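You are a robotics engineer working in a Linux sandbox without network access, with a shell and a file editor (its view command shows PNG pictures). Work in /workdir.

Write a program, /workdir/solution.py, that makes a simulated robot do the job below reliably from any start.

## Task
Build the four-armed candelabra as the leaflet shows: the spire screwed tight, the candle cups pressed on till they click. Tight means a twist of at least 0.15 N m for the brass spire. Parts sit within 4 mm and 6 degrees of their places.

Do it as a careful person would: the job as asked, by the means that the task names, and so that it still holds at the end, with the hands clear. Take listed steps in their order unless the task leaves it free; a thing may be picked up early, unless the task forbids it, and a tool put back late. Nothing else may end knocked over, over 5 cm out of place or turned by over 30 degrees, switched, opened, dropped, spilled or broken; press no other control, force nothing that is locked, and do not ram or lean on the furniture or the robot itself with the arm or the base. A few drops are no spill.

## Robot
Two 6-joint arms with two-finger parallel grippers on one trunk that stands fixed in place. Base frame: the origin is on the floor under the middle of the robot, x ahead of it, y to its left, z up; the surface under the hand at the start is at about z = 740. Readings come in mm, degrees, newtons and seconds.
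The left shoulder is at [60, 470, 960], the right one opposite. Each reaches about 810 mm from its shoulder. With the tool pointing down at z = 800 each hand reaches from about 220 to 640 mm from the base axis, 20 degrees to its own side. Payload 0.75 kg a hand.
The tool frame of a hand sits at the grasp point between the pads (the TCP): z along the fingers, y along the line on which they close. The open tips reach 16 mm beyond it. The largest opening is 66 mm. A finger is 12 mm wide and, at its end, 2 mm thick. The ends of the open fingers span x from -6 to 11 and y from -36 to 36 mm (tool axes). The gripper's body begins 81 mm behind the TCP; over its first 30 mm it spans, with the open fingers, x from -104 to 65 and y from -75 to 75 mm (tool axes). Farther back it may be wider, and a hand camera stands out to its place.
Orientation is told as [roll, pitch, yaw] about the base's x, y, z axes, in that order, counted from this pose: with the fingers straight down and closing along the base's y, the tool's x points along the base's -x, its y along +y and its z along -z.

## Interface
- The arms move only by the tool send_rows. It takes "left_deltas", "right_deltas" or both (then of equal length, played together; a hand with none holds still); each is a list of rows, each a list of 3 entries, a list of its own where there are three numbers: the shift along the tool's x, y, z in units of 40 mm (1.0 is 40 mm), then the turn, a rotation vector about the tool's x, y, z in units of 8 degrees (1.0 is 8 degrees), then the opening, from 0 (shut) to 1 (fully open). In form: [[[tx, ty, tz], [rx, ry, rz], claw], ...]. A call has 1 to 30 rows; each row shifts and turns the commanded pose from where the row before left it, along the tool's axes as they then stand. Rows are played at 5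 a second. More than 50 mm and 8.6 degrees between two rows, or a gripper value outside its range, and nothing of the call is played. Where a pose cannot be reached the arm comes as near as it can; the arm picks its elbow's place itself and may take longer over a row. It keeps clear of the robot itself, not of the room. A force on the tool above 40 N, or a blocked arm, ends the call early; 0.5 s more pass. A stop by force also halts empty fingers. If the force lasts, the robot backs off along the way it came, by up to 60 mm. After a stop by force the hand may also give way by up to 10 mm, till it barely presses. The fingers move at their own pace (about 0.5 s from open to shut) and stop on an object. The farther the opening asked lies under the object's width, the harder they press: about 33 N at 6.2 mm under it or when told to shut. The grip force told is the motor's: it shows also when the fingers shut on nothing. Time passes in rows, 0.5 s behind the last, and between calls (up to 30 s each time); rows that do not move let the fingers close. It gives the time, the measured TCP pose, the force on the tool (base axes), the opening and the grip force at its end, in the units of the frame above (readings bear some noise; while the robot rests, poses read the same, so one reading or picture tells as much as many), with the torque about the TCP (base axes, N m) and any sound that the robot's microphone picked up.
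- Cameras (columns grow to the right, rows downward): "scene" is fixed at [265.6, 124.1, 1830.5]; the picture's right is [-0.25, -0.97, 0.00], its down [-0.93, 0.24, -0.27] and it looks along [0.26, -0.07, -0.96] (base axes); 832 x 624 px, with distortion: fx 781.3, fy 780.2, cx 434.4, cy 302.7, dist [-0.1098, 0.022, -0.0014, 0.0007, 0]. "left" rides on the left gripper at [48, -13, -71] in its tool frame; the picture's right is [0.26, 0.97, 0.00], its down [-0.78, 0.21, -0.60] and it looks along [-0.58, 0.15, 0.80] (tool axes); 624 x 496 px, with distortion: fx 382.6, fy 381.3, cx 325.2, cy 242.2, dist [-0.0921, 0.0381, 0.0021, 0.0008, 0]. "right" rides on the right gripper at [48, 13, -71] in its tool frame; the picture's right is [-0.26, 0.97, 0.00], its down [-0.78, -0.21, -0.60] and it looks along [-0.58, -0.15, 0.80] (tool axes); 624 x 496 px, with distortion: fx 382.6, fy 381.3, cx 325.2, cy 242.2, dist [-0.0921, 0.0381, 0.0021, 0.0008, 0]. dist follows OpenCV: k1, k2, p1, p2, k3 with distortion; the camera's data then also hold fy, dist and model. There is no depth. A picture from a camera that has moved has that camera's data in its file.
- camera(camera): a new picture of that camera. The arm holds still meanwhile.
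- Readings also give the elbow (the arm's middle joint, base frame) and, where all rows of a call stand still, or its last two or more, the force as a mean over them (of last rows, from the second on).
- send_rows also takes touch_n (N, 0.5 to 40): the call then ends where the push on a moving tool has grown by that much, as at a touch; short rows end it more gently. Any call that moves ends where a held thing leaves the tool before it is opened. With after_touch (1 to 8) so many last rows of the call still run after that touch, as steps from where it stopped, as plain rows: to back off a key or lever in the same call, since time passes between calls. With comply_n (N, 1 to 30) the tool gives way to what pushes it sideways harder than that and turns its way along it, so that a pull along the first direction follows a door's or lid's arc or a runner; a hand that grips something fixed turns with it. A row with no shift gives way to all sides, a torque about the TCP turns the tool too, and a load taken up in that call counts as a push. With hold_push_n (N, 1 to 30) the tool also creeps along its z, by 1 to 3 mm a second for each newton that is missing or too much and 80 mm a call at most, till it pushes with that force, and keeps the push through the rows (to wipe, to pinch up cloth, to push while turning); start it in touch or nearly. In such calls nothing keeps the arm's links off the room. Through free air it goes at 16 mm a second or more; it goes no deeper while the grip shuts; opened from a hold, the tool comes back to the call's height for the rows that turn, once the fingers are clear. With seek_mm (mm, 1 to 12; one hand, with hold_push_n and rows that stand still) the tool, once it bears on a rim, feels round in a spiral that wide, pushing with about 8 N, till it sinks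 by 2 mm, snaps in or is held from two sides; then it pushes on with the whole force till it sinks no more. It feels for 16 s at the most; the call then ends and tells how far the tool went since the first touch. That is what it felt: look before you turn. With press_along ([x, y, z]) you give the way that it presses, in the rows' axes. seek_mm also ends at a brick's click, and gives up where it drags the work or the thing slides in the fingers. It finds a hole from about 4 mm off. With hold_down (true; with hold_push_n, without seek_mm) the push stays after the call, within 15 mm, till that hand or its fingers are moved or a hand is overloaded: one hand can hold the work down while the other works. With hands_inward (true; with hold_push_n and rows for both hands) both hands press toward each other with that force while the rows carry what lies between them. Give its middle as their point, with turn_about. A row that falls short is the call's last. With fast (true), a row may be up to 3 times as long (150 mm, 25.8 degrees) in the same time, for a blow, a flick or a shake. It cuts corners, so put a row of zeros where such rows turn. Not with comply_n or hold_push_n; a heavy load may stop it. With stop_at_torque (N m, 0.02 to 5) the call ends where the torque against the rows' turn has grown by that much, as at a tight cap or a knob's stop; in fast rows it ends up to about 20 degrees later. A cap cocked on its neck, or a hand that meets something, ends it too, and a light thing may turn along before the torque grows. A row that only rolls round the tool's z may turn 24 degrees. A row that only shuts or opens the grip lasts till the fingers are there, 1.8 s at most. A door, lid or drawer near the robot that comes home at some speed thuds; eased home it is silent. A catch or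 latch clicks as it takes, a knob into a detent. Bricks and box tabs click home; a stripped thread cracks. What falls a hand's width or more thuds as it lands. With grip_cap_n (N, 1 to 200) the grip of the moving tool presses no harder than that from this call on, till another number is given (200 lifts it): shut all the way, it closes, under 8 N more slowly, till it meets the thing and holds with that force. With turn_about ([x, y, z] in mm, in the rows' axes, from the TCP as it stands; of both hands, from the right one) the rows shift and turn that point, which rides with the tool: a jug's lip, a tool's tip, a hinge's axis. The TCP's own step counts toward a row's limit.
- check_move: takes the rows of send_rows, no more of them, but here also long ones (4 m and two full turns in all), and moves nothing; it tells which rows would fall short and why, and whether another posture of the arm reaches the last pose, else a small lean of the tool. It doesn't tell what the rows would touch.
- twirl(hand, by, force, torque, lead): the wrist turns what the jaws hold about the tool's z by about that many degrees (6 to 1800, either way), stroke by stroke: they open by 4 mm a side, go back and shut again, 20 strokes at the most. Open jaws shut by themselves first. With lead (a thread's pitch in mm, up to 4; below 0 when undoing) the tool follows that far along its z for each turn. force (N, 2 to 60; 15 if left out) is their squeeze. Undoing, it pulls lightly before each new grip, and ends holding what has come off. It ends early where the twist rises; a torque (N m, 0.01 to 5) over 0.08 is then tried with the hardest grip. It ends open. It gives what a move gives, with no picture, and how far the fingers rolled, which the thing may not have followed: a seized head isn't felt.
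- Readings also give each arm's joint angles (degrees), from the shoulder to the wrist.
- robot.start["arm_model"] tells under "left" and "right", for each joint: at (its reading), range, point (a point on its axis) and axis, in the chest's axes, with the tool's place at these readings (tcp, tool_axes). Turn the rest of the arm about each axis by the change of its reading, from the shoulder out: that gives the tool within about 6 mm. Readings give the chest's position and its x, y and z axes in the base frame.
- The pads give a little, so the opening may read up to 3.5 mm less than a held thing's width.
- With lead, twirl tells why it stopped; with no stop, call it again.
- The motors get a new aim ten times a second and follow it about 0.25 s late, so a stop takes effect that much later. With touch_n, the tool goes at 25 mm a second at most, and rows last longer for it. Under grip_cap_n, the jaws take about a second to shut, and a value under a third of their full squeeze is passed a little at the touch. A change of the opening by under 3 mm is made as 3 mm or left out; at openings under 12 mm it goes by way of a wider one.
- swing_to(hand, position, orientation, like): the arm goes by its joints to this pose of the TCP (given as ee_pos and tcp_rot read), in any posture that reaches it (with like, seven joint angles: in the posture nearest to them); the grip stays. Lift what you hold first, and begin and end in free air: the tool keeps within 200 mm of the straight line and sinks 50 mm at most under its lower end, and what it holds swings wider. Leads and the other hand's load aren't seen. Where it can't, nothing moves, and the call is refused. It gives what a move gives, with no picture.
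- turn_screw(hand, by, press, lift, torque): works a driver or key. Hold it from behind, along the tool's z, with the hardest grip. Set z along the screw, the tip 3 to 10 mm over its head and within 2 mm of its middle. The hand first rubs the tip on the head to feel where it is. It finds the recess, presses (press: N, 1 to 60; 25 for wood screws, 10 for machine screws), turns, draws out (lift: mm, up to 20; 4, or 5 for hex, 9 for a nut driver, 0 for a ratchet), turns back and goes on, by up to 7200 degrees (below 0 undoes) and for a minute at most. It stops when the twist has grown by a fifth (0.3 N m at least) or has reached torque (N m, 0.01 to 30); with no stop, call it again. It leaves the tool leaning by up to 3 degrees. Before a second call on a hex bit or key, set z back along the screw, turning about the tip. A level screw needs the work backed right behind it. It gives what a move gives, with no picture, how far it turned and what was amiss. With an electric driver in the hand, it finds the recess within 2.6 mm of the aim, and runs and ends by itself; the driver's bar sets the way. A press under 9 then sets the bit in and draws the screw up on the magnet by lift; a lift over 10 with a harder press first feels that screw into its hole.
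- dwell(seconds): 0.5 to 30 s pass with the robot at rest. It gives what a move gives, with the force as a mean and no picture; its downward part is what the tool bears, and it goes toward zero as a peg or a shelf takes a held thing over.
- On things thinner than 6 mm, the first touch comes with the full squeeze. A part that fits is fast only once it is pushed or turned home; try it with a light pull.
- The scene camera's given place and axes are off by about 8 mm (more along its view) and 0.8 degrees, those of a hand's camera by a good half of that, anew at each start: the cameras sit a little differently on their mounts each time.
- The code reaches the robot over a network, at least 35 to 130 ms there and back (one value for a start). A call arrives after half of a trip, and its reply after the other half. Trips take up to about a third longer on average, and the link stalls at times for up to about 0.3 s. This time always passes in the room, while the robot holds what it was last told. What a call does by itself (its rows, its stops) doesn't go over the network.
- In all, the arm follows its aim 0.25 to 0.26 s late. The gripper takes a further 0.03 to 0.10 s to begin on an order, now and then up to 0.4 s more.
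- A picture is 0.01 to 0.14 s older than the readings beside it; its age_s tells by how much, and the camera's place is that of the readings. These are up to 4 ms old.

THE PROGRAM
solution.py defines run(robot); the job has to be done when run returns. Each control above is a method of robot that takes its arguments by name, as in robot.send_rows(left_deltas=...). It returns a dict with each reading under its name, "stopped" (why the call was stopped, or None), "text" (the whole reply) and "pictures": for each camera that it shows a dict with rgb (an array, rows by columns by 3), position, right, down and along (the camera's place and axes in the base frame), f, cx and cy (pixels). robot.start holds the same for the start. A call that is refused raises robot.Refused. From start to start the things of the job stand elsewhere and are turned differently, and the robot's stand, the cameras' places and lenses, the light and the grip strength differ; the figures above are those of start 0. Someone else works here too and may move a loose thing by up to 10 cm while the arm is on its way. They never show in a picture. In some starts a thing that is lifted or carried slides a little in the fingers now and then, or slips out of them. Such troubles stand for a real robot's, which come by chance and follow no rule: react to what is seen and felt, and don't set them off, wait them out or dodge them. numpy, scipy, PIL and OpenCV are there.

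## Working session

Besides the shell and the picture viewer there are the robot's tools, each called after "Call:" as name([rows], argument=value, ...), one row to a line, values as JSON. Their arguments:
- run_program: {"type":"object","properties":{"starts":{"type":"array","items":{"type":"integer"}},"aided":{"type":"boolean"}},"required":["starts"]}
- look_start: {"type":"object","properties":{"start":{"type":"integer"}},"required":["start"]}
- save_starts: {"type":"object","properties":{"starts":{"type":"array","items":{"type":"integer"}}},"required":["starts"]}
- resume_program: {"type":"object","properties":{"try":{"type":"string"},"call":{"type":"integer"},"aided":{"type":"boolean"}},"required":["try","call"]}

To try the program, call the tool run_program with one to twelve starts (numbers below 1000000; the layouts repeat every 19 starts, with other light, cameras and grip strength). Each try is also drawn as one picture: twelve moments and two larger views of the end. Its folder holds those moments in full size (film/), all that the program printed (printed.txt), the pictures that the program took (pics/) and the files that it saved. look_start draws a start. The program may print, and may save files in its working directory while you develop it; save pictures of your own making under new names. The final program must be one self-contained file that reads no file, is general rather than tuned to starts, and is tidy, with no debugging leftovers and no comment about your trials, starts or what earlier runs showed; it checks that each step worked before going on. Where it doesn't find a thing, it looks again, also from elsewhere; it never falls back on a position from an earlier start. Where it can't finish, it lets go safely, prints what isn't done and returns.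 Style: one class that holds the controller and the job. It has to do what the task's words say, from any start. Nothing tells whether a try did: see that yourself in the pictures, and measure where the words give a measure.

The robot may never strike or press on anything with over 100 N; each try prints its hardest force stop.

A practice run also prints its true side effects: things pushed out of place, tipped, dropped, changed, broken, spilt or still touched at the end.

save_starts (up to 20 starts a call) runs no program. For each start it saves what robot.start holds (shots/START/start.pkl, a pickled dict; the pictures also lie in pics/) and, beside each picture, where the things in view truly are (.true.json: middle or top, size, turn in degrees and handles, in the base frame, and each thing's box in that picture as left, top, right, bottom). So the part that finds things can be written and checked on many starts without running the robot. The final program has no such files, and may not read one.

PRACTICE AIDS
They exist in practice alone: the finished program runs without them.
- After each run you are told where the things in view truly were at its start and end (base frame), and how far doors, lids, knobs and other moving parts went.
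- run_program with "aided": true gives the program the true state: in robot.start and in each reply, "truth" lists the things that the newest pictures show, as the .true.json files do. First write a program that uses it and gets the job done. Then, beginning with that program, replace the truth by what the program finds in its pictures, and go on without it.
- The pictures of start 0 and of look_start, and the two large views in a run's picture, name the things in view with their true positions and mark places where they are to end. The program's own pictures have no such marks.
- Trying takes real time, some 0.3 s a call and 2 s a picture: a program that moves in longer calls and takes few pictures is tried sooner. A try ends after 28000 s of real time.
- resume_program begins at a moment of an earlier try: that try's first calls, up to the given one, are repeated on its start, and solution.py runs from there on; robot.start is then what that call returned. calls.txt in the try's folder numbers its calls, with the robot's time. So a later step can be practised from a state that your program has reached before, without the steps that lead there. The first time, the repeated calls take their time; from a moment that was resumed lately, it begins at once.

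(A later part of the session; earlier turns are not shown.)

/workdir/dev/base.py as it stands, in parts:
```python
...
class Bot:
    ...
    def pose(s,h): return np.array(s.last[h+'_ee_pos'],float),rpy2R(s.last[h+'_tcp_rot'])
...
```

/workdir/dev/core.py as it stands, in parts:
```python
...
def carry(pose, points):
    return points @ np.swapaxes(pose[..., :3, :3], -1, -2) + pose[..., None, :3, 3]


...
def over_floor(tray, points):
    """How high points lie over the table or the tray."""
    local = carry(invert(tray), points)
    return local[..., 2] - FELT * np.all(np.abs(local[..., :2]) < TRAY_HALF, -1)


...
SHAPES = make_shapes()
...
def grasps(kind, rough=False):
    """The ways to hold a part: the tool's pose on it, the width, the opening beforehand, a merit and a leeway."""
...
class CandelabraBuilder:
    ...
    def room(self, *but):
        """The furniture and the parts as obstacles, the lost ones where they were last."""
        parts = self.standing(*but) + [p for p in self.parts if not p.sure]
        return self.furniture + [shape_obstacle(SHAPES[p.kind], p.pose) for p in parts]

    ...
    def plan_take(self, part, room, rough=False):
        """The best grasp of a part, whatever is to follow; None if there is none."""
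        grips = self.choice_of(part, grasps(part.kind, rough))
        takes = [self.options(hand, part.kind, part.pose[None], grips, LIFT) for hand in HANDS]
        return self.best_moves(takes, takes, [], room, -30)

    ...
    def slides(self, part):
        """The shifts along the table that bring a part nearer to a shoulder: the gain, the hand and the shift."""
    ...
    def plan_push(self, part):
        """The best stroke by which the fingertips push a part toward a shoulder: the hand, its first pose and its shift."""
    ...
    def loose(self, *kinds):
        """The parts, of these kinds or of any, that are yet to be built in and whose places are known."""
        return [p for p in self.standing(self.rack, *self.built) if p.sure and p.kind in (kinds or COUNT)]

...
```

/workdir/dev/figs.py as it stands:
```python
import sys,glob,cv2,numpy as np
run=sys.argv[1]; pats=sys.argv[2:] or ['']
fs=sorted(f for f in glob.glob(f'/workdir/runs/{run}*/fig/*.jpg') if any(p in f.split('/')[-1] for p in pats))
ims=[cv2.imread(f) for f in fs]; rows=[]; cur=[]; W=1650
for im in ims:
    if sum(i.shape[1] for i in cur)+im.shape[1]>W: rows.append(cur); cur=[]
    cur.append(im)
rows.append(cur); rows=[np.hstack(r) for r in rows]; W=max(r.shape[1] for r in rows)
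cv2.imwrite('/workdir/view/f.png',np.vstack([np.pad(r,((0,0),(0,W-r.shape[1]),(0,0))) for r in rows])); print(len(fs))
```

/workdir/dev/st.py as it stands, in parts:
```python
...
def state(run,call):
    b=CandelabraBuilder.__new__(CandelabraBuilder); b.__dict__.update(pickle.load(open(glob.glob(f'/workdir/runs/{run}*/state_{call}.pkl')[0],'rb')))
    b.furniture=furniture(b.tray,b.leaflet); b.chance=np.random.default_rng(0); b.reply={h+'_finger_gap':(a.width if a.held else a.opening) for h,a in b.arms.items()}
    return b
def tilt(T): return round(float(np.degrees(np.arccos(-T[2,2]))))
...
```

```bash
cd /workdir && awk -F'[][]' '$2>=690 && $2<=1000' runs/039_start109/log.txt | cut -c1-220 | head -120; cat dev/st.py; sed -n 476,486p src/o_job.py
```

```text
[691]   held arm gap 13.1 moved 2.1 sup 0.31/60 max 0.31  [0.2 0.  0.1][-0.4 -1.4 -1. ]
[691]   work sup 0.25 0.26 0.10 0.09 0.11 n 486  [-0.3  0.  -0.1][ 0.1  0.1 -0. ] slack [-0.8 -0.6 -0.3]
[691]   sight seat 0.21/321 [-0.2  0.2  0.6][ 0.2 -0.   0.1] held 0.30/104 [-0.5  0.2  0. ][-0.7 -0.3 -1.2] at [3.2 4.1 9.1]
[691]   CROSS [ 0.2 -0.1 -0.2] angle 70 dist [222.6 223.8]
[693]   held arm gap 13.1 moved 3.2 sup 0.27/70 max 0.27  [ 0.4  0.  -0.3][-1.   2.5  0.3]
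[693]   work sup 0.26 0.25 0.10 0.10 0.11 n 485  [-0.1 -0.  -0.1][0. 0. 0.] slack [-0.7 -0.7 -0.4]
[693]   sight seat 0.21/319 [-0.2  0.2  0.6][ 0.2 -0.1  0.1] held 0.33/102 [-0.1  0.2  0.1][-0.6  0.5 -0.2] at [1.  4.9 9.7]
[697]   held arm gap 13.1 moved 0.8 sup 0.31/56 max 0.31  [0.2 0.  0.1][ 0.1 -0.4 -0.1]
[697]   work sup 0.25 0.24 0.09 0.10 0.10 n 483  [-0.   0.2  0.1][-0. -0.  0.] slack [-0.9 -0.5 -0.2]
[697]   sight seat 0.21/313 [-0.3  0.1  0.4][ 0.3 -0.1  0.2] held 0.34/77 [-0.4  0.1  0.1][-0.2  0.1 -0.4] at [ 0.1 -0.6  4.7]
[700]   held arm gap 13.1 moved 1.0 sup 0.18/52 max 0.22  [ 0.3 -0.1  0.7][-0.2 -0.2  0.3]
[700]   work sup 0.24 0.24 0.11 0.10 0.14 n 499  [-0.1 -0.   0.2][ 0. -0. -0.] slack [-1.1 -0.6 -0.2]
[700]   sight seat 0.19/373 [-0.1  0.2  0.4][0.2 0.1 0.3] held 0.23/74 [-0.1 -0.1  0.3][-0.2  0.2 -0.8] at [-1.   1.1 -8.1]
[700]   ENTERED
[703]   slide 22.0 [-1.   1.1 13.9] [-2.2  1.   7.5] [-1.7  0.9  4.9] [-2.4  0.7  0.4]
[705]   held arm gap 13.1 moved 1.0 sup 0.19/38 max 0.19  [-0.3 -0.1 -1. ][ 0.   0.1 -0. ]
[705]   HOME [-1.2  0.5  0.8]
[705]   let go gap 13.1
[710]   work sup 0.26 0.25 0.12 0.14 0.12 n 562  [0.6 0.1 0. ][-0.1 -0.   0. ] slack [-0.9 -0.4  0.1]
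[710]   SEATED arm 0.2 sup 0.26/408 fill 0.98 [-0.4 -0.4  0.2][-1.6 -0.6 -0.6]
[710] take pan [ 532. -239.  755.] right tilt 21 at [-0.  1. 15.] w 46.3 score 0.6 seat t=1932
[717]   refit pan [1.1, 1.09, 0.82, 1.08] [-0.   0.3  1.1][-1.3  1.1  0. ] low 9.8
[720]   gripped 44.0
[722]   held pan gap 44.0 moved 1.9 sup 0.43/156 max 0.44  [ 0.1  0.2 -1.1][ 2.3 -0.2 -0.8]
[726]   held pan gap 44.0 moved 0.9 sup 0.38/258 max 0.38  [ 0.4  0.1 -0.5][ 0.5  0.6 -0.1]
[726]   work sup 0.24 0.23 0.12 0.13 0.16 n 316  [ 0.4 -0.2  0.4][-0.1 -0.   0.3] slack [0.9 1.8 0.5]
[726]   sight seat 0.29/351 [-0.3  0.1 -0. ][ 0.1 -0.3 -0. ] held 0.35/257 [ 0.1  0.1 -0.2][-0.   0.1  0.1] at [-0.2  0.  16.7]
[727]    STOP send_rows stopped in row 4 (right hand): the held thing left the tool; the commanded pose is now the measured one
[727]    SOUND thud
[730] TROUBLE the pan has slipped out | advance deliver install put_on enter enter moved
[730] STOCK 1
[731]    anchor right [-0.1 -0.8  7.4] [-0.  -0.  -1.4 -0.   1.3  0. ]
[750] search 7 (0.75,) 3s pan[349  90 736] missing {}
[750] take pan [ 532. -330.  755.] right tilt 20 at [-1. -0. 15.] w 46.3 score 0.6 seat t=2040
[754]   refit pan [1.01, 1.02, 0.72, 1.08] [0.2 0.6 1.3][-0.6  1.1 -0. ] low 10.1
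[757]   gripped 44.0
[759]   held pan gap 44.0 moved 2.7 sup 0.47/155 max 0.47  [-0.7  0.1 -1. ][ 3.6 -0.5 -1.2]
[763]   held pan gap 43.8 moved 0.8 sup 0.39/271 max 0.39  [ 0.3  0.  -0.4][ 0.8  0.4 -0.3]
[763]   work sup 0.24 0.23 0.13 0.14 0.16 n 296  [ 0.1  0.1 -0.1][-0.   0.  -0.1] slack [1.1 1.5 0.1]
[763]   sight seat 0.30/328 [-0.4 -0.1 -0.2][ 0.2  0.  -0. ] held 0.36/271 [ 0.2  0.1 -0.3][-0.   0.2  0. ] at [ 1.   0.4 13.5]
[768]   held pan gap 43.8 moved 0.2 sup 0.37/261 max 0.37  [-0.  -0.1 -0. ][ 0.3  0.  -0.1]
[768]   work sup 0.25 0.24 0.12 0.15 0.16 n 267  [ 0.1 -0.2  0.2][-0. -0.  0.] slack [1.1 1.2 0.5]
[768]   sight seat 0.28/314 [-0.5  0.  -0.3][ 0.2 -0.  -0. ] held 0.36/260 [ 0.1  0.  -0.2][ 0.1  0.1 -0. ] at [0.2 1.5 5.7]
[774]   held pan gap 43.8 moved 0.6 sup 0.40/258 max 0.41  [-0.2 -0.1  0.4][-0.2 -0.3  0. ]
[774]   work sup 0.26 0.24 0.14 0.17 0.18 n 230  [-0.1 -0.5 -0.1][ 0.  -0.   0.1] slack [1.  1.  0.5]
[774]   sight seat 0.27/266 [-1.1  0.4 -0.5][ 0.1 -0.  -0. ] held 0.39/257 [ 0.1  0.  -0.1][-0.   0.1  0. ] at [-1.3 -0.6 -2.3]
[774]   WITHDRAW 25.8
[777]   held pan gap 43.8 moved 0.2 sup 0.40/257 max 0.40  [-0.1 -0.   0.1][ 0.  -0.1 -0. ]
[777]   work sup 0.25 0.25 0.14 0.17 0.16 n 241  [ 0.1  0.3 -0. ][-0.  0. -0.] slack [1.1 1.  0.3]
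[777]   sight seat 0.27/261 [-0.6  0.2 -0.5][ 0.1 -0.  -0. ] held 0.39/257 [ 0.1  0.  -0.1][0.  0.1 0. ] at [-1.1 -0.6 -2.5]
[782]   held pan gap 43.8 moved 0.3 sup 0.37/260 max 0.37  [ 0.  -0.  -0.2][ 0.3  0.1 -0.1]
[782]   work sup 0.26 0.24 0.12 0.14 0.16 n 275  [ 0.1 -0.3  0. ][ 0.  -0.  -0.1] slack [1.2 1.2 0.5]
[782]   sight seat 0.27/317 [-0.5 -0.3 -0.4][ 0.3  0.  -0. ] held 0.33/257 [ 0.1  0.1 -0.3][ 0.1  0.1 -0. ] at [-0.6  0.3  6.7]
[788]   held pan gap 43.8 moved 0.4 sup 0.39/266 max 0.39  [-0.2 -0.   0.2][-0.3 -0.2  0.1]
[788]   work sup 0.26 0.25 0.13 0.16 0.17 n 229  [-0.2  0.7 -0.1][-0.  -0.   0.1] slack [1.2 1.3 0. ]
[788]   sight seat 0.29/220 [-0.4  0.5 -0.4][ 0.1  0.  -0. ] held 0.39/264 [ 0.   0.  -0.1][-0.  0.  0.] at [-0.1 -0.5 -4.8]
[788]   ENTERED
[790]   slide 20.8 [-0.1 -0.5 16. ] [-0.1 -0.   4.9] [-0.6 -0.   0.1]
[792]   held pan gap 43.8 moved 0.1 sup 0.40/237 max 0.40  [-0.1 -0.   0.1][ 0.1  0.  -0. ]
[792]   HOME [-0.7  0.1  0.2]
[792]   let go gap 43.8
[797]   work sup 0.24 0.25 0.13 0.16 0.17 n 307  [ 0.2 -0.1  0.1][ 0.   0.  -0.1] slack [ 1.3  1.1 -0.1]
[797]   SEATED pan 0.9 sup 0.44/327 fill 0.99 [ 0.9  0.7 -0.9][ 0.3  0.6 -0. ]
[797] take pan [ 446. -240.  755.] right tilt 20 at [ 1. -0. 15.] w 46.3 score 0.8 seat t=2156
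[804]   refit pan [0.97, 0.97, 0.76, 0.93] [0.1 0.4 0.9][-0.5  1.4  0. ] low 10.3
[807]   gripped 43.5
[809]   held pan gap 43.5 moved 1.6 sup 0.41/151 max 0.41  [ 0.1  0.3 -1.5][ 0.2 -0.4  0. ]
[813]   held pan gap 43.5 moved 1.1 sup 0.37/269 max 0.37  [ 0.5  0.2 -0.8][-0.2  0.5  0.2]
[813]   work sup 0.25 0.27 0.14 0.13 0.12 n 251  [ 0.5  0.1 -0.2][ 0.  -0.1  0.2] slack [ 1.8  0.4 -0. ]
[813]   sight seat 0.35/355 [0.  0.8 0.2][0.1 0.2 0. ] held 0.34/265 [ 0.3  0.3 -0.7][-0.1  0.6  0.2] at [-0.4  0.1 15.2]
[818]   held pan gap 43.5 moved 0.2 sup 0.38/269 max 0.38  [-0.1 -0.   0.1][ 0.1 -0.2 -0.1]
[818]   work sup 0.27 0.27 0.13 0.13 0.13 n 246  [-0.6 -0.1  0.2][ 0. -0. -0.] slack [ 1.1  0.1 -0.1]
[818]   sight seat 0.36/295 [ 0.2  0.5 -0.2][0.1 0.3 0. ] held 0.36/269 [ 0.2  0.1 -0.3][-0.   0.2  0.1] at [ 0.  -0.4  5.8]
[824]   held pan gap 43.5 moved 0.3 sup 0.40/276 max 0.40  [-0.1 -0.1  0.2][ 0.3 -0.2 -0.2]
[824]   work sup 0.28 0.28 0.14 0.15 0.13 n 217  [-0.  -0.4  0.1][ 0.   0.  -0.1] slack [ 0.9 -0.1 -0.2]
[824]   sight seat 0.33/190 [-0.1  0.3 -0.4][ 0.1  0.  -0. ] held 0.40/274 [ 0.1  0.  -0.1][ 0.1  0.1 -0. ] at [-0.2  0.8 -8.3]
[824]   ENTERED
[826]   slide 20.8 [-0.2  0.8 12.5] [-0.1  0.4 -0.2] [ 0.9 -0.1 -1. ]
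[828]   held pan gap 43.4 moved 0.3 sup 0.42/254 max 0.43  [-0.1 -0.1 -0.1][-0.3 -0.1  0. ]
[828]   HOME [ 0.7 -0.4 -1.1]
[828]   let go gap 43.4
[833]   work sup 0.25 0.26 0.14 0.15 0.14 n 242  [0.4 0.8 0.3][-0. -0.  0.] slack [ 1.1  0.4 -0.3]
[833]   SEATED pan 1.1 sup 0.51/358 fill 0.95 [-0.7 -0.4 -1.1][ 0.4 -0.7 -0. ]
[833] take pan [ 447. -331.  755.] right tilt 19 at [ 4. -3. 13.] w 46.3 score 0.9 seat t=2236
[839]   refit pan [1.1, 1.1, 0.91, 1.2] [0.4 0.5 0.9][ 0.3  0.8 -0. ] low 10.3
[842]   gripped 43.8
[844]   held pan gap 43.8 moved 2.3 sup 0.45/136 max 0.49  [ 0.6  0.6 -1.1][-1.6  2.  -0.7]
[848]   held pan gap 43.8 moved 2.4 sup 0.44/289 max 0.45  [ 0.3  0.3 -0.9][-2.2  3.  -0.7]
[848]   work sup 0.21 0.23 0.11 0.11 0.11 n 270  [-0.2 -0.1 -0.2][-0.   0.  -0.5] slack [1.3 1.3 0.3]
[848]   sight seat 0.33/208 [-0.2  0.4  0.2][-0.2  0.2  0. ] held 0.44/287 [ 0.   0.1 -0.1][-0.3  0.1 -0.1] at [ 1.4 -0.8 10.7]
[852]   held pan gap 43.7 moved 0.7 sup 0.35/247 max 0.40  [ 0.1  0.1 -0.4][-0.6  0.6 -0.2]
[852]   work sup 0.21 0.20 0.09 0.11 0.11 n 269  [ 0.3 -0.1 -0.4][ 0.  -0.  -0.1] slack [ 1.4  1.1 -0.1]
[852]   sight seat 0.35/213 [-1.3  0.2 -0.2][-0.2  0.2  0. ] held 0.31/349 [ 0.1  0.1 -0.2][-0.   0.6 -0. ] at [1.3 0.6 5.7]
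[856]   held pan gap 43.7 moved 1.8 sup 0.31/250 max 0.40 SWITCH 0.40/256 [-0.3 -0.1  0.8][-0.3 -2.7  0.7]
[856]   work sup 0.20 0.20 0.11 0.12 0.13 n 262  [-0.2 -0.3 -0.3][-0.1 -0.   0.1] slack [1.1 1.1 0. ]
[856]   sight seat 0.31/201 [-0.6  0.6 -0. ][-0.1 -0.1  0. ] held 0.36/367 [ 0.  -0.1  0. ][-0.4 -0.5 -0.1] at [-0.3 -0.5 -3.3]
[856]   ENTERED
[858]   slide 20.8 [-0.3 -0.5 17.5] [ 0.5 -1.   9.2] [ 0.2 -0.   0.2]
[860]   held pan gap 43.7 moved 0.1 sup 0.40/234 max 0.40  [ 0. -0.  0.][-0.1 -0.  -0. ]
[860]   HOME [ 0.1 -0.2 -0. ]
[860]   let go gap 43.7
[865]   work sup 0.24 0.25 0.12 0.13 0.13 n 330  [0.1 0.3 0.3][-0.   0.1  0. ] slack [ 1.5  1.5 -0.1]
[865]   SEATED pan 0.2 sup 0.36/430 fill 0.95 [-0.5 -0.   0.2][-0.   0.1  0. ]
[865] TROUBLE no pan can be taken | advance fetch free_up
[865] STOCK 2
[866]    anchor right [1.2 1.  4.1] [-0.1 -0.4 -0.1  0.  -0.2 -0. ]
[901] search 15 (0.7,) 5s missing {}
[901] TROUBLE no pan can be taken | advance fetch free_up
[901] STOCK 2
[934] search 15 (0.7,) 5s missing {}
[934] TROUBLE no pan can be taken | advance fetch free_up
[934] STOCK 2
[967] search 15 (0.7,) 5s missing {}
[967] TROUBLE no pan can be taken | advance fetch free_up
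[967] END built 12 faults ['1 x pan not built in', '4 x cup not built in'] t=2595 cpu=369
from u import *
def state(run,call):
    b=CandelabraBuilder.__new__(CandelabraBuilder); b.__dict__.update(pickle.load(open(glob.glob(f'/workdir/runs/{run}*/state_{call}.pkl')[0],'rb')))
    b.furniture=furniture(b.tray,b.leaflet); b.chance=np.random.default_rng(0); b.reply={h+'_finger_gap':(a.width if a.held else a.opening) for h,a in b.arms.items()}
    return b
def tilt(T): return round(float(np.degrees(np.arccos(-T[2,2]))))
def views_of(run):
    L=load(run); d=glob.glob(f'/workdir/runs/{run}*')[0]
    fs=sorted(glob.glob(d+'/pics/*.png'),key=lambda f:int(f.split('/')[-1].split('_')[0])); fs=[f for f in fs if not f.split('/')[-1].startswith('000_')]
    js={}
    for f in fs: js.setdefault(f.split('_')[-1][:-4],[]).append((f,np.array(json.load(open(f[:-4]+'.json'))['position'])))
    b=CandelabraBuilder.__new__(CandelabraBuilder); b.arms=L['arms']; b.scene_errors=L['scene']; b.casts=L['casts']
    V={v.ncall:v for v in L['views']}; cur={c:0 for c in js}
    for v in L['views']:
        c=v.camera
        while norm(js[c][cur[c]][1]-v.told[:3,3])>0.05: cur[c]+=1
        v.file=js[c][cur[c]][0]; cur[c]+=1
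    def get(n):
        v=copy(V[n]); v.rgb=cv2.imread(v.file)[...,::-1].copy(); v.maps=[]; return b.locate(v)
    return get,list(V)
def ov(v,items,centre,radius,size=400):
    c,d=project(v,centre[None]); r=min(radius*v.lens[0,0]/max(d[0],30),330); s=size/2/r; M=np.array([[s,0,size/2-s*c[0,0]],[0,s,size/2-s*c[0,1]]])
    im=cv2.warpAffine(np.ascontiguousarray(v.rgb[...,::-1]),M,(size,size),flags=cv2.INTER_CUBIC)
    for (sh,T),col in zip(items,((0,0,255),(255,255,0),(0,255,0))):
        P,A,O=outline(sh,carry(invert(T),v.pose[None,:3,3])[0],int(150*max(1,sh.reach/radius)**1.5)); P=carry(T,P)
        if len(P):
            for p in project(v,P[in_sight(v,P)])[0]@M[:,:2].T+M[:,2]: cv2.circle(im,(int(p[0]*16),int(p[1]*16)),14,col,-1,cv2.LINE_AA,4)
    return im
def show(ims,n=4):
    ims=list(ims)
    while len(ims)%n: ims.append(ims[0]*0)
    cv2.imwrite('/workdir/view/f.png',np.vstack([np.hstack(ims[i:i+n]) for i in range(0,len(ims),n)]))
def sd(a,b): d=step_between(a,b); return f'{d[:3]}{np.degrees(d[3:])}'
                        return goal
                self.withdraw(hand, goal, slide + 12)
        except RuntimeError:
            if arm.held and self.is_on(hand, goal, slide):
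                return goal
            if arm.held:
                part.failures += 1
                self.withdraw(hand, goal, slide + 16)
            raise
        part.failures, arm.firm = part.failures + 1, False
        raise RuntimeError(f"the {part.kind} does not go on")
```

```bash
cd /workdir && cat src/e_find.py; cat dev/harness.py
```

```text
# ---------------------------------------------------------------- finding things

CELL = 2.0
TABLE_LOW, TABLE_HIGH = np.array([216.0, -680.0, 734.0]), np.array([824.0, 600.0, 846.0])


def read_map(view, image, points):
    pixels = np.clip(np.rint(project(view, points)[0]).astype(int), 0, np.array(image.shape[::-1]) - 1)
    return image[pixels[:, 1], pixels[:, 0]]


def find_tray(views):
    """The tray's pose, from its green felt and then from its edges."""
    xs, ys = np.arange(250, 800, 4.0), np.arange(-600, 600, 4.0)
    points, green = lattice(xs, ys, [TABLE + FELT]), 0
    for view in views:
        green = green + in_sight(view, points) * (read_map(view, colour_ratios(view.rgb)[1], points) - view.cast[0] < -0.25)
    patches, _ = ndimage.label(np.reshape(green > 1, (len(xs), len(ys))))
    felt = points[patches.ravel() == np.bincount(patches[patches > 0], minlength=2)[1:].argmax() + 1]
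    centre, _, angle = cv2.minAreaRect(felt[:, :2].astype(np.float32))
    guess = shift(*centre, TABLE) @ turn(2, rad((angle + 45) % 90 - 45))
    return fit([belief(make_tray(), guess, (10.0, 0.01))], views, (10, 6, 3, 2), cover_of([]), budget=400).pose


def find_leaflet(marks):
    """The pose of the leaning leaflet's lower edge, from the marks on its print."""
    marks = marks[(marks[:, 2] > 785) & (marks[:, 2] < 1020) & (np.abs(marks[:, 0] - 290 - 0.57 * marks[:, 2]) < 70)]
    terms, weight = np.c_[np.ones(len(marks)), marks[:, 1]], np.ones(len(marks))
    ahead = marks[:, 0] - 0.57 * (marks[:, 2] - TABLE)
    for _ in range(20):
        line = np.linalg.lstsq(terms * weight[:, None], ahead * weight, rcond=None)[0]
        weight = 1 / np.hypot(1, (terms @ line - ahead) / 2)
    middle = np.mean(np.percentile(marks[weight > 0.5, 1], [0.5, 99.5]))
    return shift(line[0] + line[1] * middle, middle, TABLE) @ turn(2, -np.arctan(line[1]))


def in_chunks(table, size):
    return np.array_split(table, len(table) // size + 1)


def metal_volume(views, low, high):
    """For each cell, how well the views agree that metal is there, from 0 to 50; copper counts below zero."""
    counts = np.ceil((high - low) / (4 * CELL)).astype(int)
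    volume, metal = np.zeros(counts * 4, np.int8), [colour_maps(v)[..., 3] for v in views]
    grown = [cv2.dilate(np.abs(m).astype(np.uint8), np.ones((13, 13))) for m in metal]
    for blocks in in_chunks(lattice(*map(np.arange, counts)) * 4, 3000):
        centres = low + (blocks + 1.5) * CELL
        seen = np.array([in_sight(v, centres, margin=3.0) for v in views])
        votes = sum(s * read_map(v, m, centres) / MAP_SCALE for v, m, s in zip(views, grown, seen))
        likely = (votes > 0.6 * seen.sum(0)) & (seen.sum(0) >= 2)
        cells = (blocks[likely, None] + lattice(*[np.arange(4)] * 3)).reshape(-1, 3)
        seen, share = np.repeat(seen[:, likely], 64, 1), np.zeros((2, len(cells)))
        for view, image, mine in zip(views, metal, seen):
            found = read_map(view, image, low + cells[mine] * CELL) / MAP_SCALE
            share[:, mine] += [np.abs(found), found]
        volume[tuple(cells.T)] = (share[0] / seen.sum(0)) ** 3 * np.where(share[1] < -0.2 * share[0], -50, 50)
    return volume


def spread_out(points, count):
    """So many of the points, each as far as can be from those before it."""
    chosen, distance = [], norm(points - points.mean(0)) + 1000
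    for _ in range(count):
        chosen.append(points[distance.argmax()])
        distance = np.minimum(distance, norm(points - chosen[-1]))
    return np.array(chosen)


def orientations(folds, step, most_tilt):
    """Turns, about a step apart, that look different on a shape with so many folds (0: round)."""
    tilts = np.arange(0, most_tilt + 1e-6, step)
    ways = np.array([(t, a) for t in tilts for a in np.arange(0, 2 * np.pi - step / 2, step / max(np.sin(t), 1e-3))])
    spins = turn(2, np.arange(0, 2 * np.pi / folds - 1e-6, step) if folds else [0.0])
    return ((turn(2, ways[:, 1]) @ turn(1, ways[:, 0]))[:, None] @ spins).reshape(-1, 4, 4)


@cache
def template(kind):
    """Probes inside and around a shape, in many orientations, and the weight of each."""
    shape, (anchor, most_tilt) = SHAPES[kind], SEARCH[kind]
    cloud, tree = shape.cloud[shape.cloud[:, 2] < (28 if kind == "foot" else 99)], cKDTree(shape.cloud[:, :3])
    exposed = np.all([tree.query(cloud[:, :3] + d * cloud[:, 3:])[0] > 0.85 * d for d in (4.5, 9)], 0)
    around = spread_out(cloud[exposed], 96)
    inside = spread_out(cloud, 48)
    probes = np.vstack([inside[:, :3] - 2.2 * inside[:, 3:], around[:, :3] + 4.5 * around[:, 3:]]) - anchor
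    turns = orientations(0, rad(4), rad(most_tilt)) if kind == "foot" else orientations(shape.folds, rad(15), rad(most_tilt))
    sideways = np.clip(1.05 - 1.4 * np.abs(turns[:, 2, :3] @ around[:, 3:].T), 0.02, 1)
    weights = np.hstack([np.full((len(turns), 48), 1 / 48), -0.8 * sideways / sideways.sum(1, keepdims=True)])
    return turns @ shift(*-np.array(anchor)), np.rint(carry(turns, probes) / CELL).astype(np.int32), weights.T.astype(np.float32)


def propose(kind, volume, low, count):
    """Distinct poses at which the shape fills the volume best and has free space around it."""
    shape, (turns, probes, weights) = SHAPES[kind], template(kind)
    border = np.abs(probes).max() + 1
    field = np.pad(np.maximum(volume, 0).astype(np.uint8), border)
    offsets = (probes @ field.strides).T.astype(np.int32)
    cells = 2 * np.argwhere(ndimage.uniform_filter(volume, 3)[::2, ::2, ::2] > 19)
    seeds, field = ((cells + border) @ field.strides).astype(np.int32), field.ravel()
    if not len(seeds):
        return []

    def first_look(some):
        return sum(field[some[:, None] + offsets[k]] for k in range(5))

    tally = 16 * np.cumsum(np.bincount(first_look(seeds[::16]).ravel(), minlength=256)[::-1])[::-1]
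    least = max(50, np.argmax(tally < 500000) - 1)
    seed, way = sparse.vstack([sparse.coo_matrix(first_look(some) >= least) for some in in_chunks(seeds, 100)]).nonzero()
    score = sum(field[seeds[seed] + offset[way]] * weight[way] for offset, weight in zip(offsets, weights)) / 50
    order, poses = np.argsort(-score)[:40000], []
    found, score = shift(*(low + cells[seed[order]] * CELL).T) @ turns[way[order]], score[order]
    marks = [[0, 0, -22], [0, 0, 28], [PIN, 0, 45]] if kind == "arm" else [[0, 0, 0], [0, 0, 40]]
    places, middles = carry(found, np.array(marks)), carry(found, shape.middle[None])[:, 0]
    while len(poses) < count and len(score) and score.max() > 0.08:
        best = score.argmax()
        poses.append(found[best])
        score[norm(places - places[best]).max(1) < 12] = 0
        score[norm(middles - middles[best]) < 20] *= 0.85
    return poses


def carve(volume, low, shape, pose, margin):
    """Empties the cells in and near a shape."""
    points, cells = carry(pose, shape.cloud[:, :3]), np.argwhere(volume)
    cells = cells[norm(low + cells * CELL - points.mean(0)) < 2 * shape.reach]
    distance, nearest = cKDTree(points).query(low + cells * CELL)
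    inside = np.sum((low + cells * CELL - points[nearest]) * (shape.cloud[nearest, 3:] @ pose[:3, :3].T), 1) < 0
    volume[tuple(cells[(distance < margin) | (inside & (distance < 20))].T)] = 0


def overlap(a, b):
    """The share of the smaller part that runs through the other."""
    a, b = sorted((a, b), key=lambda part: len(SHAPES[part.kind].cloud))
    points, cloud = carry(invert(b.pose) @ a.pose, SHAPES[a.kind].inner), SHAPES[b.kind].cloud
    distance, nearest = cKDTree(cloud[:, :3]).query(points)
    return np.mean((np.sum((points - cloud[nearest, :3]) * cloud[nearest, 3:], 1) < 0) & (distance < 15) | (distance < 2))


def cover_of(parts):
    return np.vstack([np.zeros((0, 3))] + [carry(p.pose, SHAPES[p.kind].screen) for p in parts]).astype(np.float32)


def joint_shape(parts):
    """Several parts as one shape, in the frame of the first."""
    return solid([moved(SHAPES[p.kind], invert(parts[0].pose) @ p.pose) for p in parts], rod=parts[0].kind == "foot")


def move_together(parts, pose):
    """Moves the first part to this pose and the others with it."""
    change = pose @ invert(parts[0].pose)
    for part in parts:
        part.pose = change @ part.pose


def over_floor(tray, points):
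    """How high points lie over the table or the tray."""
    local = carry(invert(tray), points)
    return local[..., 2] - FELT * np.all(np.abs(local[..., :2]) < TRAY_HALF, -1)


def judge(kind, pose, views, cover, tray, spans=(3, 2), budget=110):
    """A part fitted from this guess, with a merit that tells how well it explains the pictures."""
    shape = SHAPES[kind]
    views = best_views(views, shape, pose, 6)
    cover = cover[norm(cover[:, :2] - pose[:2, 3]) < 200]
    part = fit([belief(shape, pose, (6.0, 0.25))], views, spans, cover, budget=budget)
    lowest = np.percentile(over_floor(tray, carry(part.pose, shape.cloud[:, :3])), 0.5)
    resting = np.interp(lowest, [-9, -3, 10, 14], [0.5, 1, 1, 0.85]) * (1 + 0.03 * part.pose[2, 2])
    coloured = min(1, filled(shape, part.pose, views, cover, PAINT[kind]) / 0.75)
    merit = part.support / USUAL_SUPPORT[kind] * min(1, part.count / 150) * coloured * resting
    return SimpleNamespace(kind=kind, pose=part.pose, merit=merit)


def rested(kind, pose, tray):
    """The pose moved up or down onto the floor."""
    return shift(0, 0, -np.percentile(over_floor(tray, carry(pose, SHAPES[kind].cloud[:, :3])), 0.3)) @ pose


def look_alikes(part):
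    """Poses at which a part looks much the same as at its own."""
    if part.kind == "foot":
        return part.pose @ turn(2, rad([0, 22.5, 45, 67.5]))
    waist = shift(0, 0, dict(hub=13.4, pan=9, knop=17, stem=30, cup=25).get(part.kind, 0))
    return [part.pose] + [part.pose @ waist @ turn(0, np.pi) @ invert(waist)] * bool(waist[2, 3])


def find_parts(views, wanted, volume, low, known, tray, least_merit):
    """Looks for so many parts of each kind in the volume, apart from the known ones."""
    found = []
    for part in known:
        carve(volume, low, SHAPES[part.kind], part.pose, 9 if part.kind == "foot" else 4)
    for kinds, effort, least in [(("foot", "knop"), 5, 0.7), (wanted, 4, 0.75), (wanted, 16, 0.7), (wanted, 40, 0)]:
        missing = {kind: wanted.get(kind, 0) - sum(p.kind == kind for p in found) for kind in kinds}
        cover, pool = cover_of(known + found), []
        for kind in (kind for kind in kinds if missing[kind]):
            guesses = propose(kind, PAINT[kind] * volume, low, effort + 3 * missing[kind])
            spans = (12, 8, 5, 3) if kind == "foot" else (5, 3)
            rough = sorted((judge(kind, pose, views, cover, tray, spans, 70) for pose in guesses), key=lambda p: -p.merit)
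            fine = [judge(kind, pose, views, cover, tray) for p in rough[:effort // 4 + 2 * missing[kind]] for pose in look_alikes(p)]
            fine = sorted(fine, key=lambda p: -p.merit)
            pool += fine + [judge(kind, rested(kind, p.pose, tray), views, cover, tray, (3, 3, 2)) for p in fine[:2 * missing[kind]]]
        for part in sorted(pool, key=lambda p: -p.merit):
            if missing[part.kind] and part.merit > max(least, least_merit) and all(overlap(part, p) < 0.12 for p in known + found):
                found.append(part)
                missing[part.kind] -= 1
                carve(volume, low, SHAPES[part.kind], part.pose, 9 if part.kind == "foot" else 4)
    return found


def filled(shape, pose, views, cover, paint):
    """The share of the shape's visible picture that has its colour."""
    points, found = carry(pose, shape.inner), [np.zeros(1)]
    for view in views:
        around = project(view, points[in_sight(view, points, cover)])[0][:, None] + [[-1.5, 0], [1.5, 0], [0, 1.5], [0, -1.5]]
        found += [(paint * sample(view, around)[..., 3]).max(1)] if len(around) else []
    return np.mean(np.clip(np.concatenate(found), 0, 1))


def best_views(views, shape, pose, count):
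    """The views that show most of the shape, and largest."""
    points = carry(pose, shape.inner)
    worth = np.array([in_sight(v, points).mean() ** 2 * v.lens[0, 0] / norm(v.pose[:3, 3] - points[0]) for v in views])
    return [views[i] for i in np.argsort(-worth)[:count] if worth[i] > 0.1]


SHAPES = make_shapes()
# For each kind: a point deep inside it, and the largest tilt at which it is looked for.
SEARCH = dict(foot=((0, 0, 16), 16), knop=((0, 0, 17), 180), hub=((0, 0, 25), 180), stem=((0, 0, 26), 180), pan=((0, 0, 5), 180),
              cup=((0, 0, 22), 180), spire=((0, 0, 9), 180), arm=((0, 0, 12), 180))
PAINT = dict.fromkeys(SEARCH, 1) | {"knop": -1}
COUNT = dict(foot=1, stem=1, hub=1, knop=1, spire=1, arm=4, pan=4, cup=4)
USUAL_SUPPORT = dict(foot=0.35, stem=0.46, hub=0.42, knop=0.44, spire=0.5, arm=0.46, pan=0.55, cup=0.35)
LEAST_MERIT, LEAST_SUPPORT = 0.55, 0.1


Trouble=RuntimeError
import pickle, time, os, traceback, glob
np.set_printoptions(precision=1, suppress=True, linewidth=200)
cv2.setNumThreads(1)
LOG=open('log.txt','a',buffering=1)
def log(*a): print(*a,file=LOG)
FITS=[]
_fit=fit
def fit(beliefs,*a,**k):
    before=[b.pose for b in beliefs]; r=_fit(beliefs,*a,**k); FITS.append((beliefs,before)); del FITS[:-12]; return r
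def _overlay(v,items,centre,radius,size=330):
    c,d=project(v,centre[None]); r=min(radius*v.lens[0,0]/max(d[0],30),330); s=size/2/r; M=np.array([[s,0,size/2-s*c[0,0]],[0,s,size/2-s*c[0,1]]])
    im=cv2.warpAffine(np.ascontiguousarray(v.rgb[...,::-1]),M,(size,size),flags=cv2.INTER_CUBIC)
    for (sh,T),col in zip(items,((0,0,255),(255,255,0),(0,255,0))):
        P,A,O=outline(sh,carry(invert(T),v.pose[None,:3,3])[0],int(150*max(1,sh.reach/radius)**1.5)); P=carry(T,P)
        if len(P):
            for p in project(v,P[in_sight(v,P)])[0]@M[:,:2].T+M[:,2]: cv2.circle(im,(int(p[0]*16),int(p[1]*16)),14,col,-1,cv2.LINE_AA,4)
    return im
def sd(a,b): d=step_between(a,b); return f'{d[:3]}{np.degrees(d[3:])}'
def tilt(T): return round(float(np.degrees(np.arccos(-T[2,2]))))
class Dev(CandelabraBuilder):
    def __init__(self, robot):
        for h in HANDS: robot.start['pictures'].setdefault(h,dict(along=[0,0,1.],right=[1.,0,0],position=[0,0,0]))
        self.all_views=[]; self.calls=[]; self.t0=time.time(); self.ncall=0; self.nfig=0; super().__init__(robot); os.makedirs('fig',exist_ok=True)
    def say(self,*a): log(f'[{self.ncall}]',*a)
    def fig(self,label,views,items,centre,radius):
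        if not views: return
        im=np.hstack([_overlay(v,items,centre,radius) for v in views[-3:]]); self.nfig+=1
        cv2.putText(im,f'{self.ncall} {label}',(4,16),0,.55,(255,255,255),2); cv2.imwrite(f'fig/{self.ncall:04d}_{self.nfig:03d}_{label}.jpg',im)
    def call(self, control, **a):
        self.ncall+=1; r=super().call(control, **a)
        self.calls.append((self.ncall,control,{k:v for k,v in a.items() if 'deltas' not in k},{k:v for k,v in r.items() if k not in('pictures','truth')},{h:(x.q,x.command) for h,x in self.arms.items()}))
        if r['stopped']: self.say('   STOP',control,r['stopped'])
        for k in r:
            if 'sound' in k or 'hear' in k: self.say('   SOUND',r[k])
        return r
    def snap(self, camera):
        self.ncall+=1; v=super().snap(camera); v.ncall=self.ncall; w=copy(v); w.rgb=w.blocks=None; w.maps=[]; self.all_views.append(w); return v
    def calibrate(self,views):
        r=super().calibrate(views); self.say('calib',len(r)); return r
    def refit(self,part,views):
        before=part.pose; merits=[]; global judge; j=judge
        def spy(*a,**k): r=j(*a,**k); merits.append(round(float(r.merit),2)); return r
        judge=spy
        try: return super().refit(part,views)
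        finally:
            judge=j; sh=SHAPES[part.kind]; self.say('  refit',part.kind,merits,sd(before@shift(*sh.middle),part.pose@shift(*sh.middle)),f'low {over_floor(self.tray,carry(part.pose,sh.cloud[:,:3])).min():.1f}')
            self.keep(part.kind,part.pose,views,'refit'); self.fig('refit_'+part.kind,views,[(sh,part.pose)],carry(part.pose,sh.middle[None])[0],sh.reach*1.3)
    def take(self,part,move,plan):
        self.say('take',part.kind,part.pose[:3,3].round(),move.hand,'tilt',tilt(part.pose@move.grasp),'at',move.grasp[:3,3].round(),f'w {move.width:.1f} score {move.score:.1f}','seat' if getattr(move,'goal',0) is not None else 'rest',f't={time.time()-self.t0:.0f}')
        h=super().take(part,move,plan); self.say(f'  gripped {self.gap(h):.1f}'); return h
    def regard(self,h,views):
        a=self.arms[h]; g=a.grip; global fit; f=fit; sup=[]
        def spy(*x,**k): r=f(*x,**k); sup.append(r); return r
        fit=spy
        try: r=super().regard(h,views)
        finally: fit=f
        b=[s for s in sup if s.pose is a.held.pose][0]; P=shift(PAD_MIDDLE,0,8)
        self.say(f'  held {a.held.kind} gap {self.gap(h):.1f} moved {r:.1f} sup {sup[0].support:.2f}/{sup[0].count} max {max(s.support for s in sup):.2f}','' if b is sup[0] else f'SWITCH {b.support:.2f}/{b.count}',sd(P,a.grip@invert(g)@P))
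        if len(views)==1 or r>4: self.fig('held_'+a.held.kind,b.views,[(b.shape,b.pose)],carry(b.pose,b.shape.middle[None])[0],b.shape.reach*1.3)
        return r
    def push(self,h,tool,F):
        r=super().push(h,tool,F); self.say(f'   push {norm(F):.0f}',(self.tool(h)-tool)[:3,3],self.reply.get(h+'_mean force'),self.gap(h)); return r
    def anchor(self,h):
        q,n=self.arms[h].q,self.ncall; super().anchor(h)
        if n!=self.ncall:
            d=step_between(forward(h,q),forward(h,self.arms[h].q))
            if norm(d[:3])>4: self.say('   anchor',h,d[:3],np.degrees(self.arms[h].q-q))
    def shove(self,part,h,tool,slide):
        self.say('SHOVE',part.kind,part.pose[:3,3].round(),h,slide,tilt(tool)); return super().shove(part,h,tool,slide)
    def enter(self,h,goal,slide,hosts):
        g,ok=super().enter(h,goal,slide,hosts); self.say('  ENTERED' if ok else '  NOT ENTERED'); return g,ok
    def cross_sight(self,h,seat,slide,hosts,eyes):
        r=super().cross_sight(h,seat,slide,hosts,eyes); c=(hosts[0].pose@seat)[:3,3]; a,b=unit(np.array(eyes[-2:])-c)
        self.say('  CROSS',(invert(seat)@r)[:3,3],f'angle {np.degrees(np.arccos(np.clip(a@b,-1,1))):.0f} dist',norm(np.array(eyes[-2:])-c)); return r
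    def withdraw(self,h,goal,height):
        self.say('  WITHDRAW',height); return super().withdraw(h,goal,height)
    def is_on(self,h,goal,slide):
        r=super().is_on(h,goal,slide); self.say('  HOME' if r else '  NOT HOME',self.height_over(h,goal)); return r
    def close_on(self,part,move):
        if part is self.pending: self.say('RETAKE',part.kind,move.hand,tilt(part.pose@move.grasp),move.grasp[:3,3].round())
        return super().close_on(part,move)
    def take_stock(self):
        self.say('STOCK',self.doubt); return super().take_stock()
    def search_seats(self,views):
        p=self.pending; super().search_seats(views)
        if self.pending is not p: self.say('FOUND ON SEAT',self.pending.kind,sd(self.built[0].pose@self.pending.seat,self.pending.pose))
    def search(self,views,*a):
        before=[(p,p.sure) for p in self.parts]; t=time.process_time(); r=super().search(views,*a)
        new=[p for p in self.parts if p.sure and not any(p is q and s for q,s in before)]
        self.say('search',len(views),a[:1],f'{time.process_time()-t:.0f}s',*[f'{p.kind}{p.pose[:3,3].round().astype(int)}' for p in new],'missing',{k:c for k,c in self.missing().items() if c})
        if len(new)<6:
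            for p in new: sh=SHAPES[p.kind]; self.fig('found_'+p.kind,best_views(views,sh,p.pose,3),[(sh,p.pose)],carry(p.pose,sh.middle[None])[0],sh.reach*1.6)
        return r
    def attempt(self,step,*a):
        try: step(*a)
        except Exception as t:
            self.troubles+=1; self.say('TROUBLE',t,'|',' '.join(f.name for f in traceback.extract_tb(t.__traceback__)[1:]))
            if type(t) is not Trouble: log(traceback.format_exc())
        if self.site is not None: self.save()
        if self.stop_when(self): raise SystemExit
    troubles=0
    stop_when=staticmethod(lambda b:False)
    def stand_foot(self):
        try: super().stand_foot()
        finally:
            f=[p for p in self.parts if p.kind=='foot'][0]; self.say('foot',sd(nearest_like('foot',self.site,f.pose),f.pose),len(self.built),*[f'sup {x[0][0].support:.2f} {sd(np.eye(4),x[0][0].motion)}' for x in FITS[-1:]])
    def let_go(self,h):
        self.say(f'  let go gap {self.gap(h):.1f}'); super().let_go(h)
    def follow_work(self,views,parts,others=()):
        n=5 if any(p.kind=='hub' for p in parts) else 2; start=parts[0].pose
        try: return super().follow_work(views,parts,others)
        finally:
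            fs=[f[0][0] for f in FITS[-n:]]; i=int(np.argmax([f.support*c for f,c in zip(fs,(1.1,1,.92,.92,.92))])); b=self.work=fs[i]
            self.say('  work sup',*[f'{f.support:.2f}' for f in fs],f'n {b.count}',['','PUSHED','TURNED','TURNED','TURNED'][i],sd(start,b.pose),'slack',*[(a.pose-v.pose)[:3,3] for a,v in zip(b.views[1:],views[1:])])
    def sight(self,hand,goal,slide,hosts):
        g=super().sight(hand,goal,slide,hosts); s,h=FITS[-1][0]; a=self.arms[hand]
        self.say(f'  sight seat {s.support:.2f}/{s.count}',sd(np.eye(4),s.motion),f'held {h.support:.2f}/{h.count}',sd(np.eye(4),h.motion),'at',self.height_over(hand,g)-[0,0,slide])
        self.keep(a.held.kind,h.pose,s.views,'sight'); self.fig('sight_'+a.held.kind,s.views,[(s.shape,s.pose),(h.shape,h.pose)],s.pivot[:3,3]+[0,0,6],40); return g
    def slide_on(self,hand,goal,slide):
        self.trace=(hand,goal); self.steps=[self.height_over(hand,goal)]
        try: return super().slide_on(hand,goal,slide)
        finally: self.trace=None; self.say('  slide',slide,*self.steps)
    trace=None
    def glide(self,hand,*a,**k):
        r=super().glide(hand,*a,**k)
        if self.trace and self.arms[hand].held: self.steps.append(self.height_over(*self.trace))
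        return r
    def measure_seat(self,part,views):
        r=super().measure_seat(part,views); w=self.work; s=max([f[0][0] for f in FITS[-3:]],key=lambda b:b.support); self.say('  SEATED',part.kind,f'{r:.1f} sup {s.support:.2f}/{s.count} fill {filled(s.shape,s.pose,s.views,cover_of(self.built[:-1]),PAINT[part.kind]):.2f}',sd(nearest_like(part.kind,self.built[0].pose@part.seat,part.pose),part.pose))
        self.keep(part.kind,s.pose,s.views,'seated'); self.fig('seated_'+part.kind,s.views,[(w.shape,w.pose),(s.shape,s.pose)],carry(s.pose,s.shape.middle[None])[0],max(45,s.shape.reach*1.3)); return r
    def set_down(self,hand,pose):
        self.say('  set down',pose[:3,3].round(),'tool',tilt(pose@invert(self.arms[hand].grip)),'lean',180-tilt(pose)); return super().set_down(hand,pose)
    KEEP=('arms','scene_errors','casts','sample_views','tray','leaflet','rack','site','parts','built','ncall','doubt','pending','patience','faults')
    def save(self):
        small={}
        for c,v in self.sample_views.items(): w=small[c]=copy(v); w.maps=[]; w.blocks=None; w.rgb=np.broadcast_to(np.uint8(0),v.rgb.shape).copy()[:,:,:0]
        pickle.dump({k:getattr(self,k) for k in self.KEEP}|dict(sample_views=small),open(f'state_{self.ncall}.pkl','wb'))
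    def restore(self,run,call):
        self.__dict__.update(pickle.load(open(glob.glob(f'/workdir/runs/{run}*/state_{call}.pkl')[0],'rb'))); self.furniture=furniture(self.tray,self.leaflet)
        for a in self.arms.values(): a.load=getattr(a,'load',0.0)
        for p in self.parts: p.pose=facing(p.pose[:3,2],p.pose[:3,0],p.pose[:3,3])
        self.call('dwell',seconds=.5)
    def twist(self,h):
        r=super().twist(h); self.twists.append(round(float(r),2)); return r
    def screw(self,h,goal):
        self.twists=[]
        try: return super().screw(h,goal)
        finally: self.say('  twists',*self.twists)
    def note(self,*a): self.say('   ',*[np.round(x,2) if isinstance(x,(list,float)) else [l for l in x.split('\n') if not l.startswith(('left_','right_','chest','time','right joints','left joints'))] if isinstance(x,str) else x for x in a])
    sets=None
    def keep(self,kind,pose,views,tag):
        if self.sets is not None:
            vs=[copy(v) for v in views]
            for v in vs: v.maps=[]
            self.sets.append((kind,pose,vs,tag,self.ncall,[(p.kind,p.pose) for p in self.standing()]))
    def truth(self,name):
        t=self.robot.camera(camera='scene').get('truth') or []; self.ncall+=1
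        return [(np.round(x['centre'],1).tolist(),x.get('yaw'),x.get('tilt')) for x in t if name in x['name']]
    def dump(self, name='log.pkl'):
        if self.sets: pickle.dump(self.sets,open('sets.pkl','wb'))
        pickle.dump(dict(views=self.all_views,calls=self.calls,arms=self.arms,scene=self.scene_errors,casts=self.casts),open(name,'wb'))

def drive(robot,prepare=None,stop=None,sets=False):
    b=Dev(robot)
    if sets: b.sets=[]
    if stop: b.stop_when=stop
    try:
        if prepare: prepare(b)
        b.build()
    except SystemExit: pass
    except Exception: log(traceback.format_exc())
    finally: b.say(f'END built {len(b.built)} faults {b.faults} t={time.time()-b.t0:.0f} cpu={time.process_time():.0f}'); b.dump()
```

```bash
cd /workdir/dev && cat > z1.py <<'EOF'
from st import *
b=state('039_start109',865)
p=b.loose('pan')[0]
print(p.pose.round(2)); print('foot',b.built[0].pose[:3,3], 'tray',b.tray[:3,3])
print('low',over_floor(b.tray,carry(p.pose,SHAPES['pan'].cloud[:,:3])).min())
for rough in (False,True):
    print(rough,len(grasps('pan',rough)),bool(b.plan_take(p,b.furniture,rough)),bool(b.plan_take(p,b.room(p),rough)))
print([ (round(g),h,s.round()) for g,h,s in b.slides(p)][:40])
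print(b.plan_push(p))
G=grasps('pan')
print(sorted({(tilt(g[0]),round(g[0][2,3])) for g in G}))
EOF
python z1.py; ls ../runs/039_start109/fig | grep -E "found" ; python figs.py 039_start109 found_pan
```

```text
[[ -1.   -0.   -0.  349. ]
 [  0.   -1.   -0.   90.2]
 [ -0.   -0.    1.  736.5]
 [  0.    0.    0.    1. ]]
foot [322.9   3.  736.3] tray [524.7 -49.2 734.2]
low 1.9559460238192514
False 136 True False
True 306 True False
[(13, 'left', array([20., 35.,  0.])), (41, 'left', array([20., 77.,  0.])), (21, 'left', array([10., 39.,  0.])), (91, 'left', array([ -1., 140.,   0.])), (55, 'left', array([-1., 80.,  0.])), (28, 'left', array([-0., 40.,  0.])), (112, 'left', array([-38., 135.,   0.])), (66, 'left', array([-21.,  77.,   0.])), (33, 'left', array([-11.,  39.,   0.])), (71, 'left', array([-41.,  69.,   0.])), (36, 'left', array([-20.,  34.,   0.])), (36, 'left', array([-29.,  28.,   0.])), (33, 'left', array([-35.,  20.,   0.])), (28, 'left', array([-39.,  10.,   0.])), (21, 'left', array([-40.,  -0.,  -0.])), (17, 'right', array([-40.,  -0.,  -0.])), (12, 'left', array([-39., -11.,  -0.])), (25, 'right', array([-39., -11.,  -0.])), (32, 'right', array([-34., -20.,  -0.])), (36, 'right', array([-28., -29.,  -0.])), (75, 'right', array([-39., -70.,  -0.])), (38, 'right', array([-20., -35.,  -0.])), (126, 'right', array([ -35., -136.,   -0.])), (73, 'right', array([-20., -77.,  -0.])), (37, 'right', array([-10., -39.,  -0.])), (112, 'right', array([   1., -140.,   -0.])), (65, 'right', array([  1., -80.,  -0.])), (33, 'right', array([  0., -40.,  -0.])), (53, 'right', array([ 21., -77.,  -0.])), (27, 'right', array([ 11., -39.,  -0.])), (19, 'right', array([ 20., -34.,  -0.])), (10, 'right', array([ 29., -28.,  -0.]))]
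None
[(0, 11), (0, 15), (0, 18), (0, 21), (10, 10), (10, 11), (10, 14), (10, 15), (10, 17), (10, 18), (10, 20), (10, 21), (20, 10), (20, 12), (20, 13), (20, 15), (20, 16), (20, 18), (20, 19), (20, 21), (30, 9), (30, 12), (30, 15), (30, 18), (30, 21), (40, 8), (40, 11), (40, 12), (40, 14), (40, 15), (40, 16), (40, 18), (40, 20), (50, 8), (50, 10), (50, 12), (50, 14), (50, 15), (50, 17), (50, 19), (60, 7), (60, 9), (60, 11), (60, 12), (60, 14), (60, 16), (60, 17), (70, 7), (70, 8), (70, 9), (70, 10), (70, 12), (70, 14), (70, 15), (70, 16), (80, 6), (80, 7), (80, 8), (80, 12), (80, 13), (80, 14), (90, 6), (90, 12), (100, 4), (100, 5), (100, 10), (100, 11), (110, 2), (110, 3), (110, 4), (110, 5), (110, 7), (110, 8), (110, 9), (110, 11), (120, 0), (120, 2), (120, 3), (120, 5), (120, 7), (120, 8), (120, 10), (130, -1), (130, 1), (130, 3), (130, 5), (130, 7), (130, 10), (140, -2), (140, 0), (140, 1), (140, 2), (140, 4), (140, 5), (140, 6), (140, 9), (150, -3), (150, -1), (150, 0), (150, 2), (150, 5), (150, 8), (160, -4), (160, -2), (160, -1), (160, 1), (160, 2), (160, 4), (160, 6), (160, 8)]
0077_001_found_cup.jpg
0750_097_found_pan.jpg
1
```

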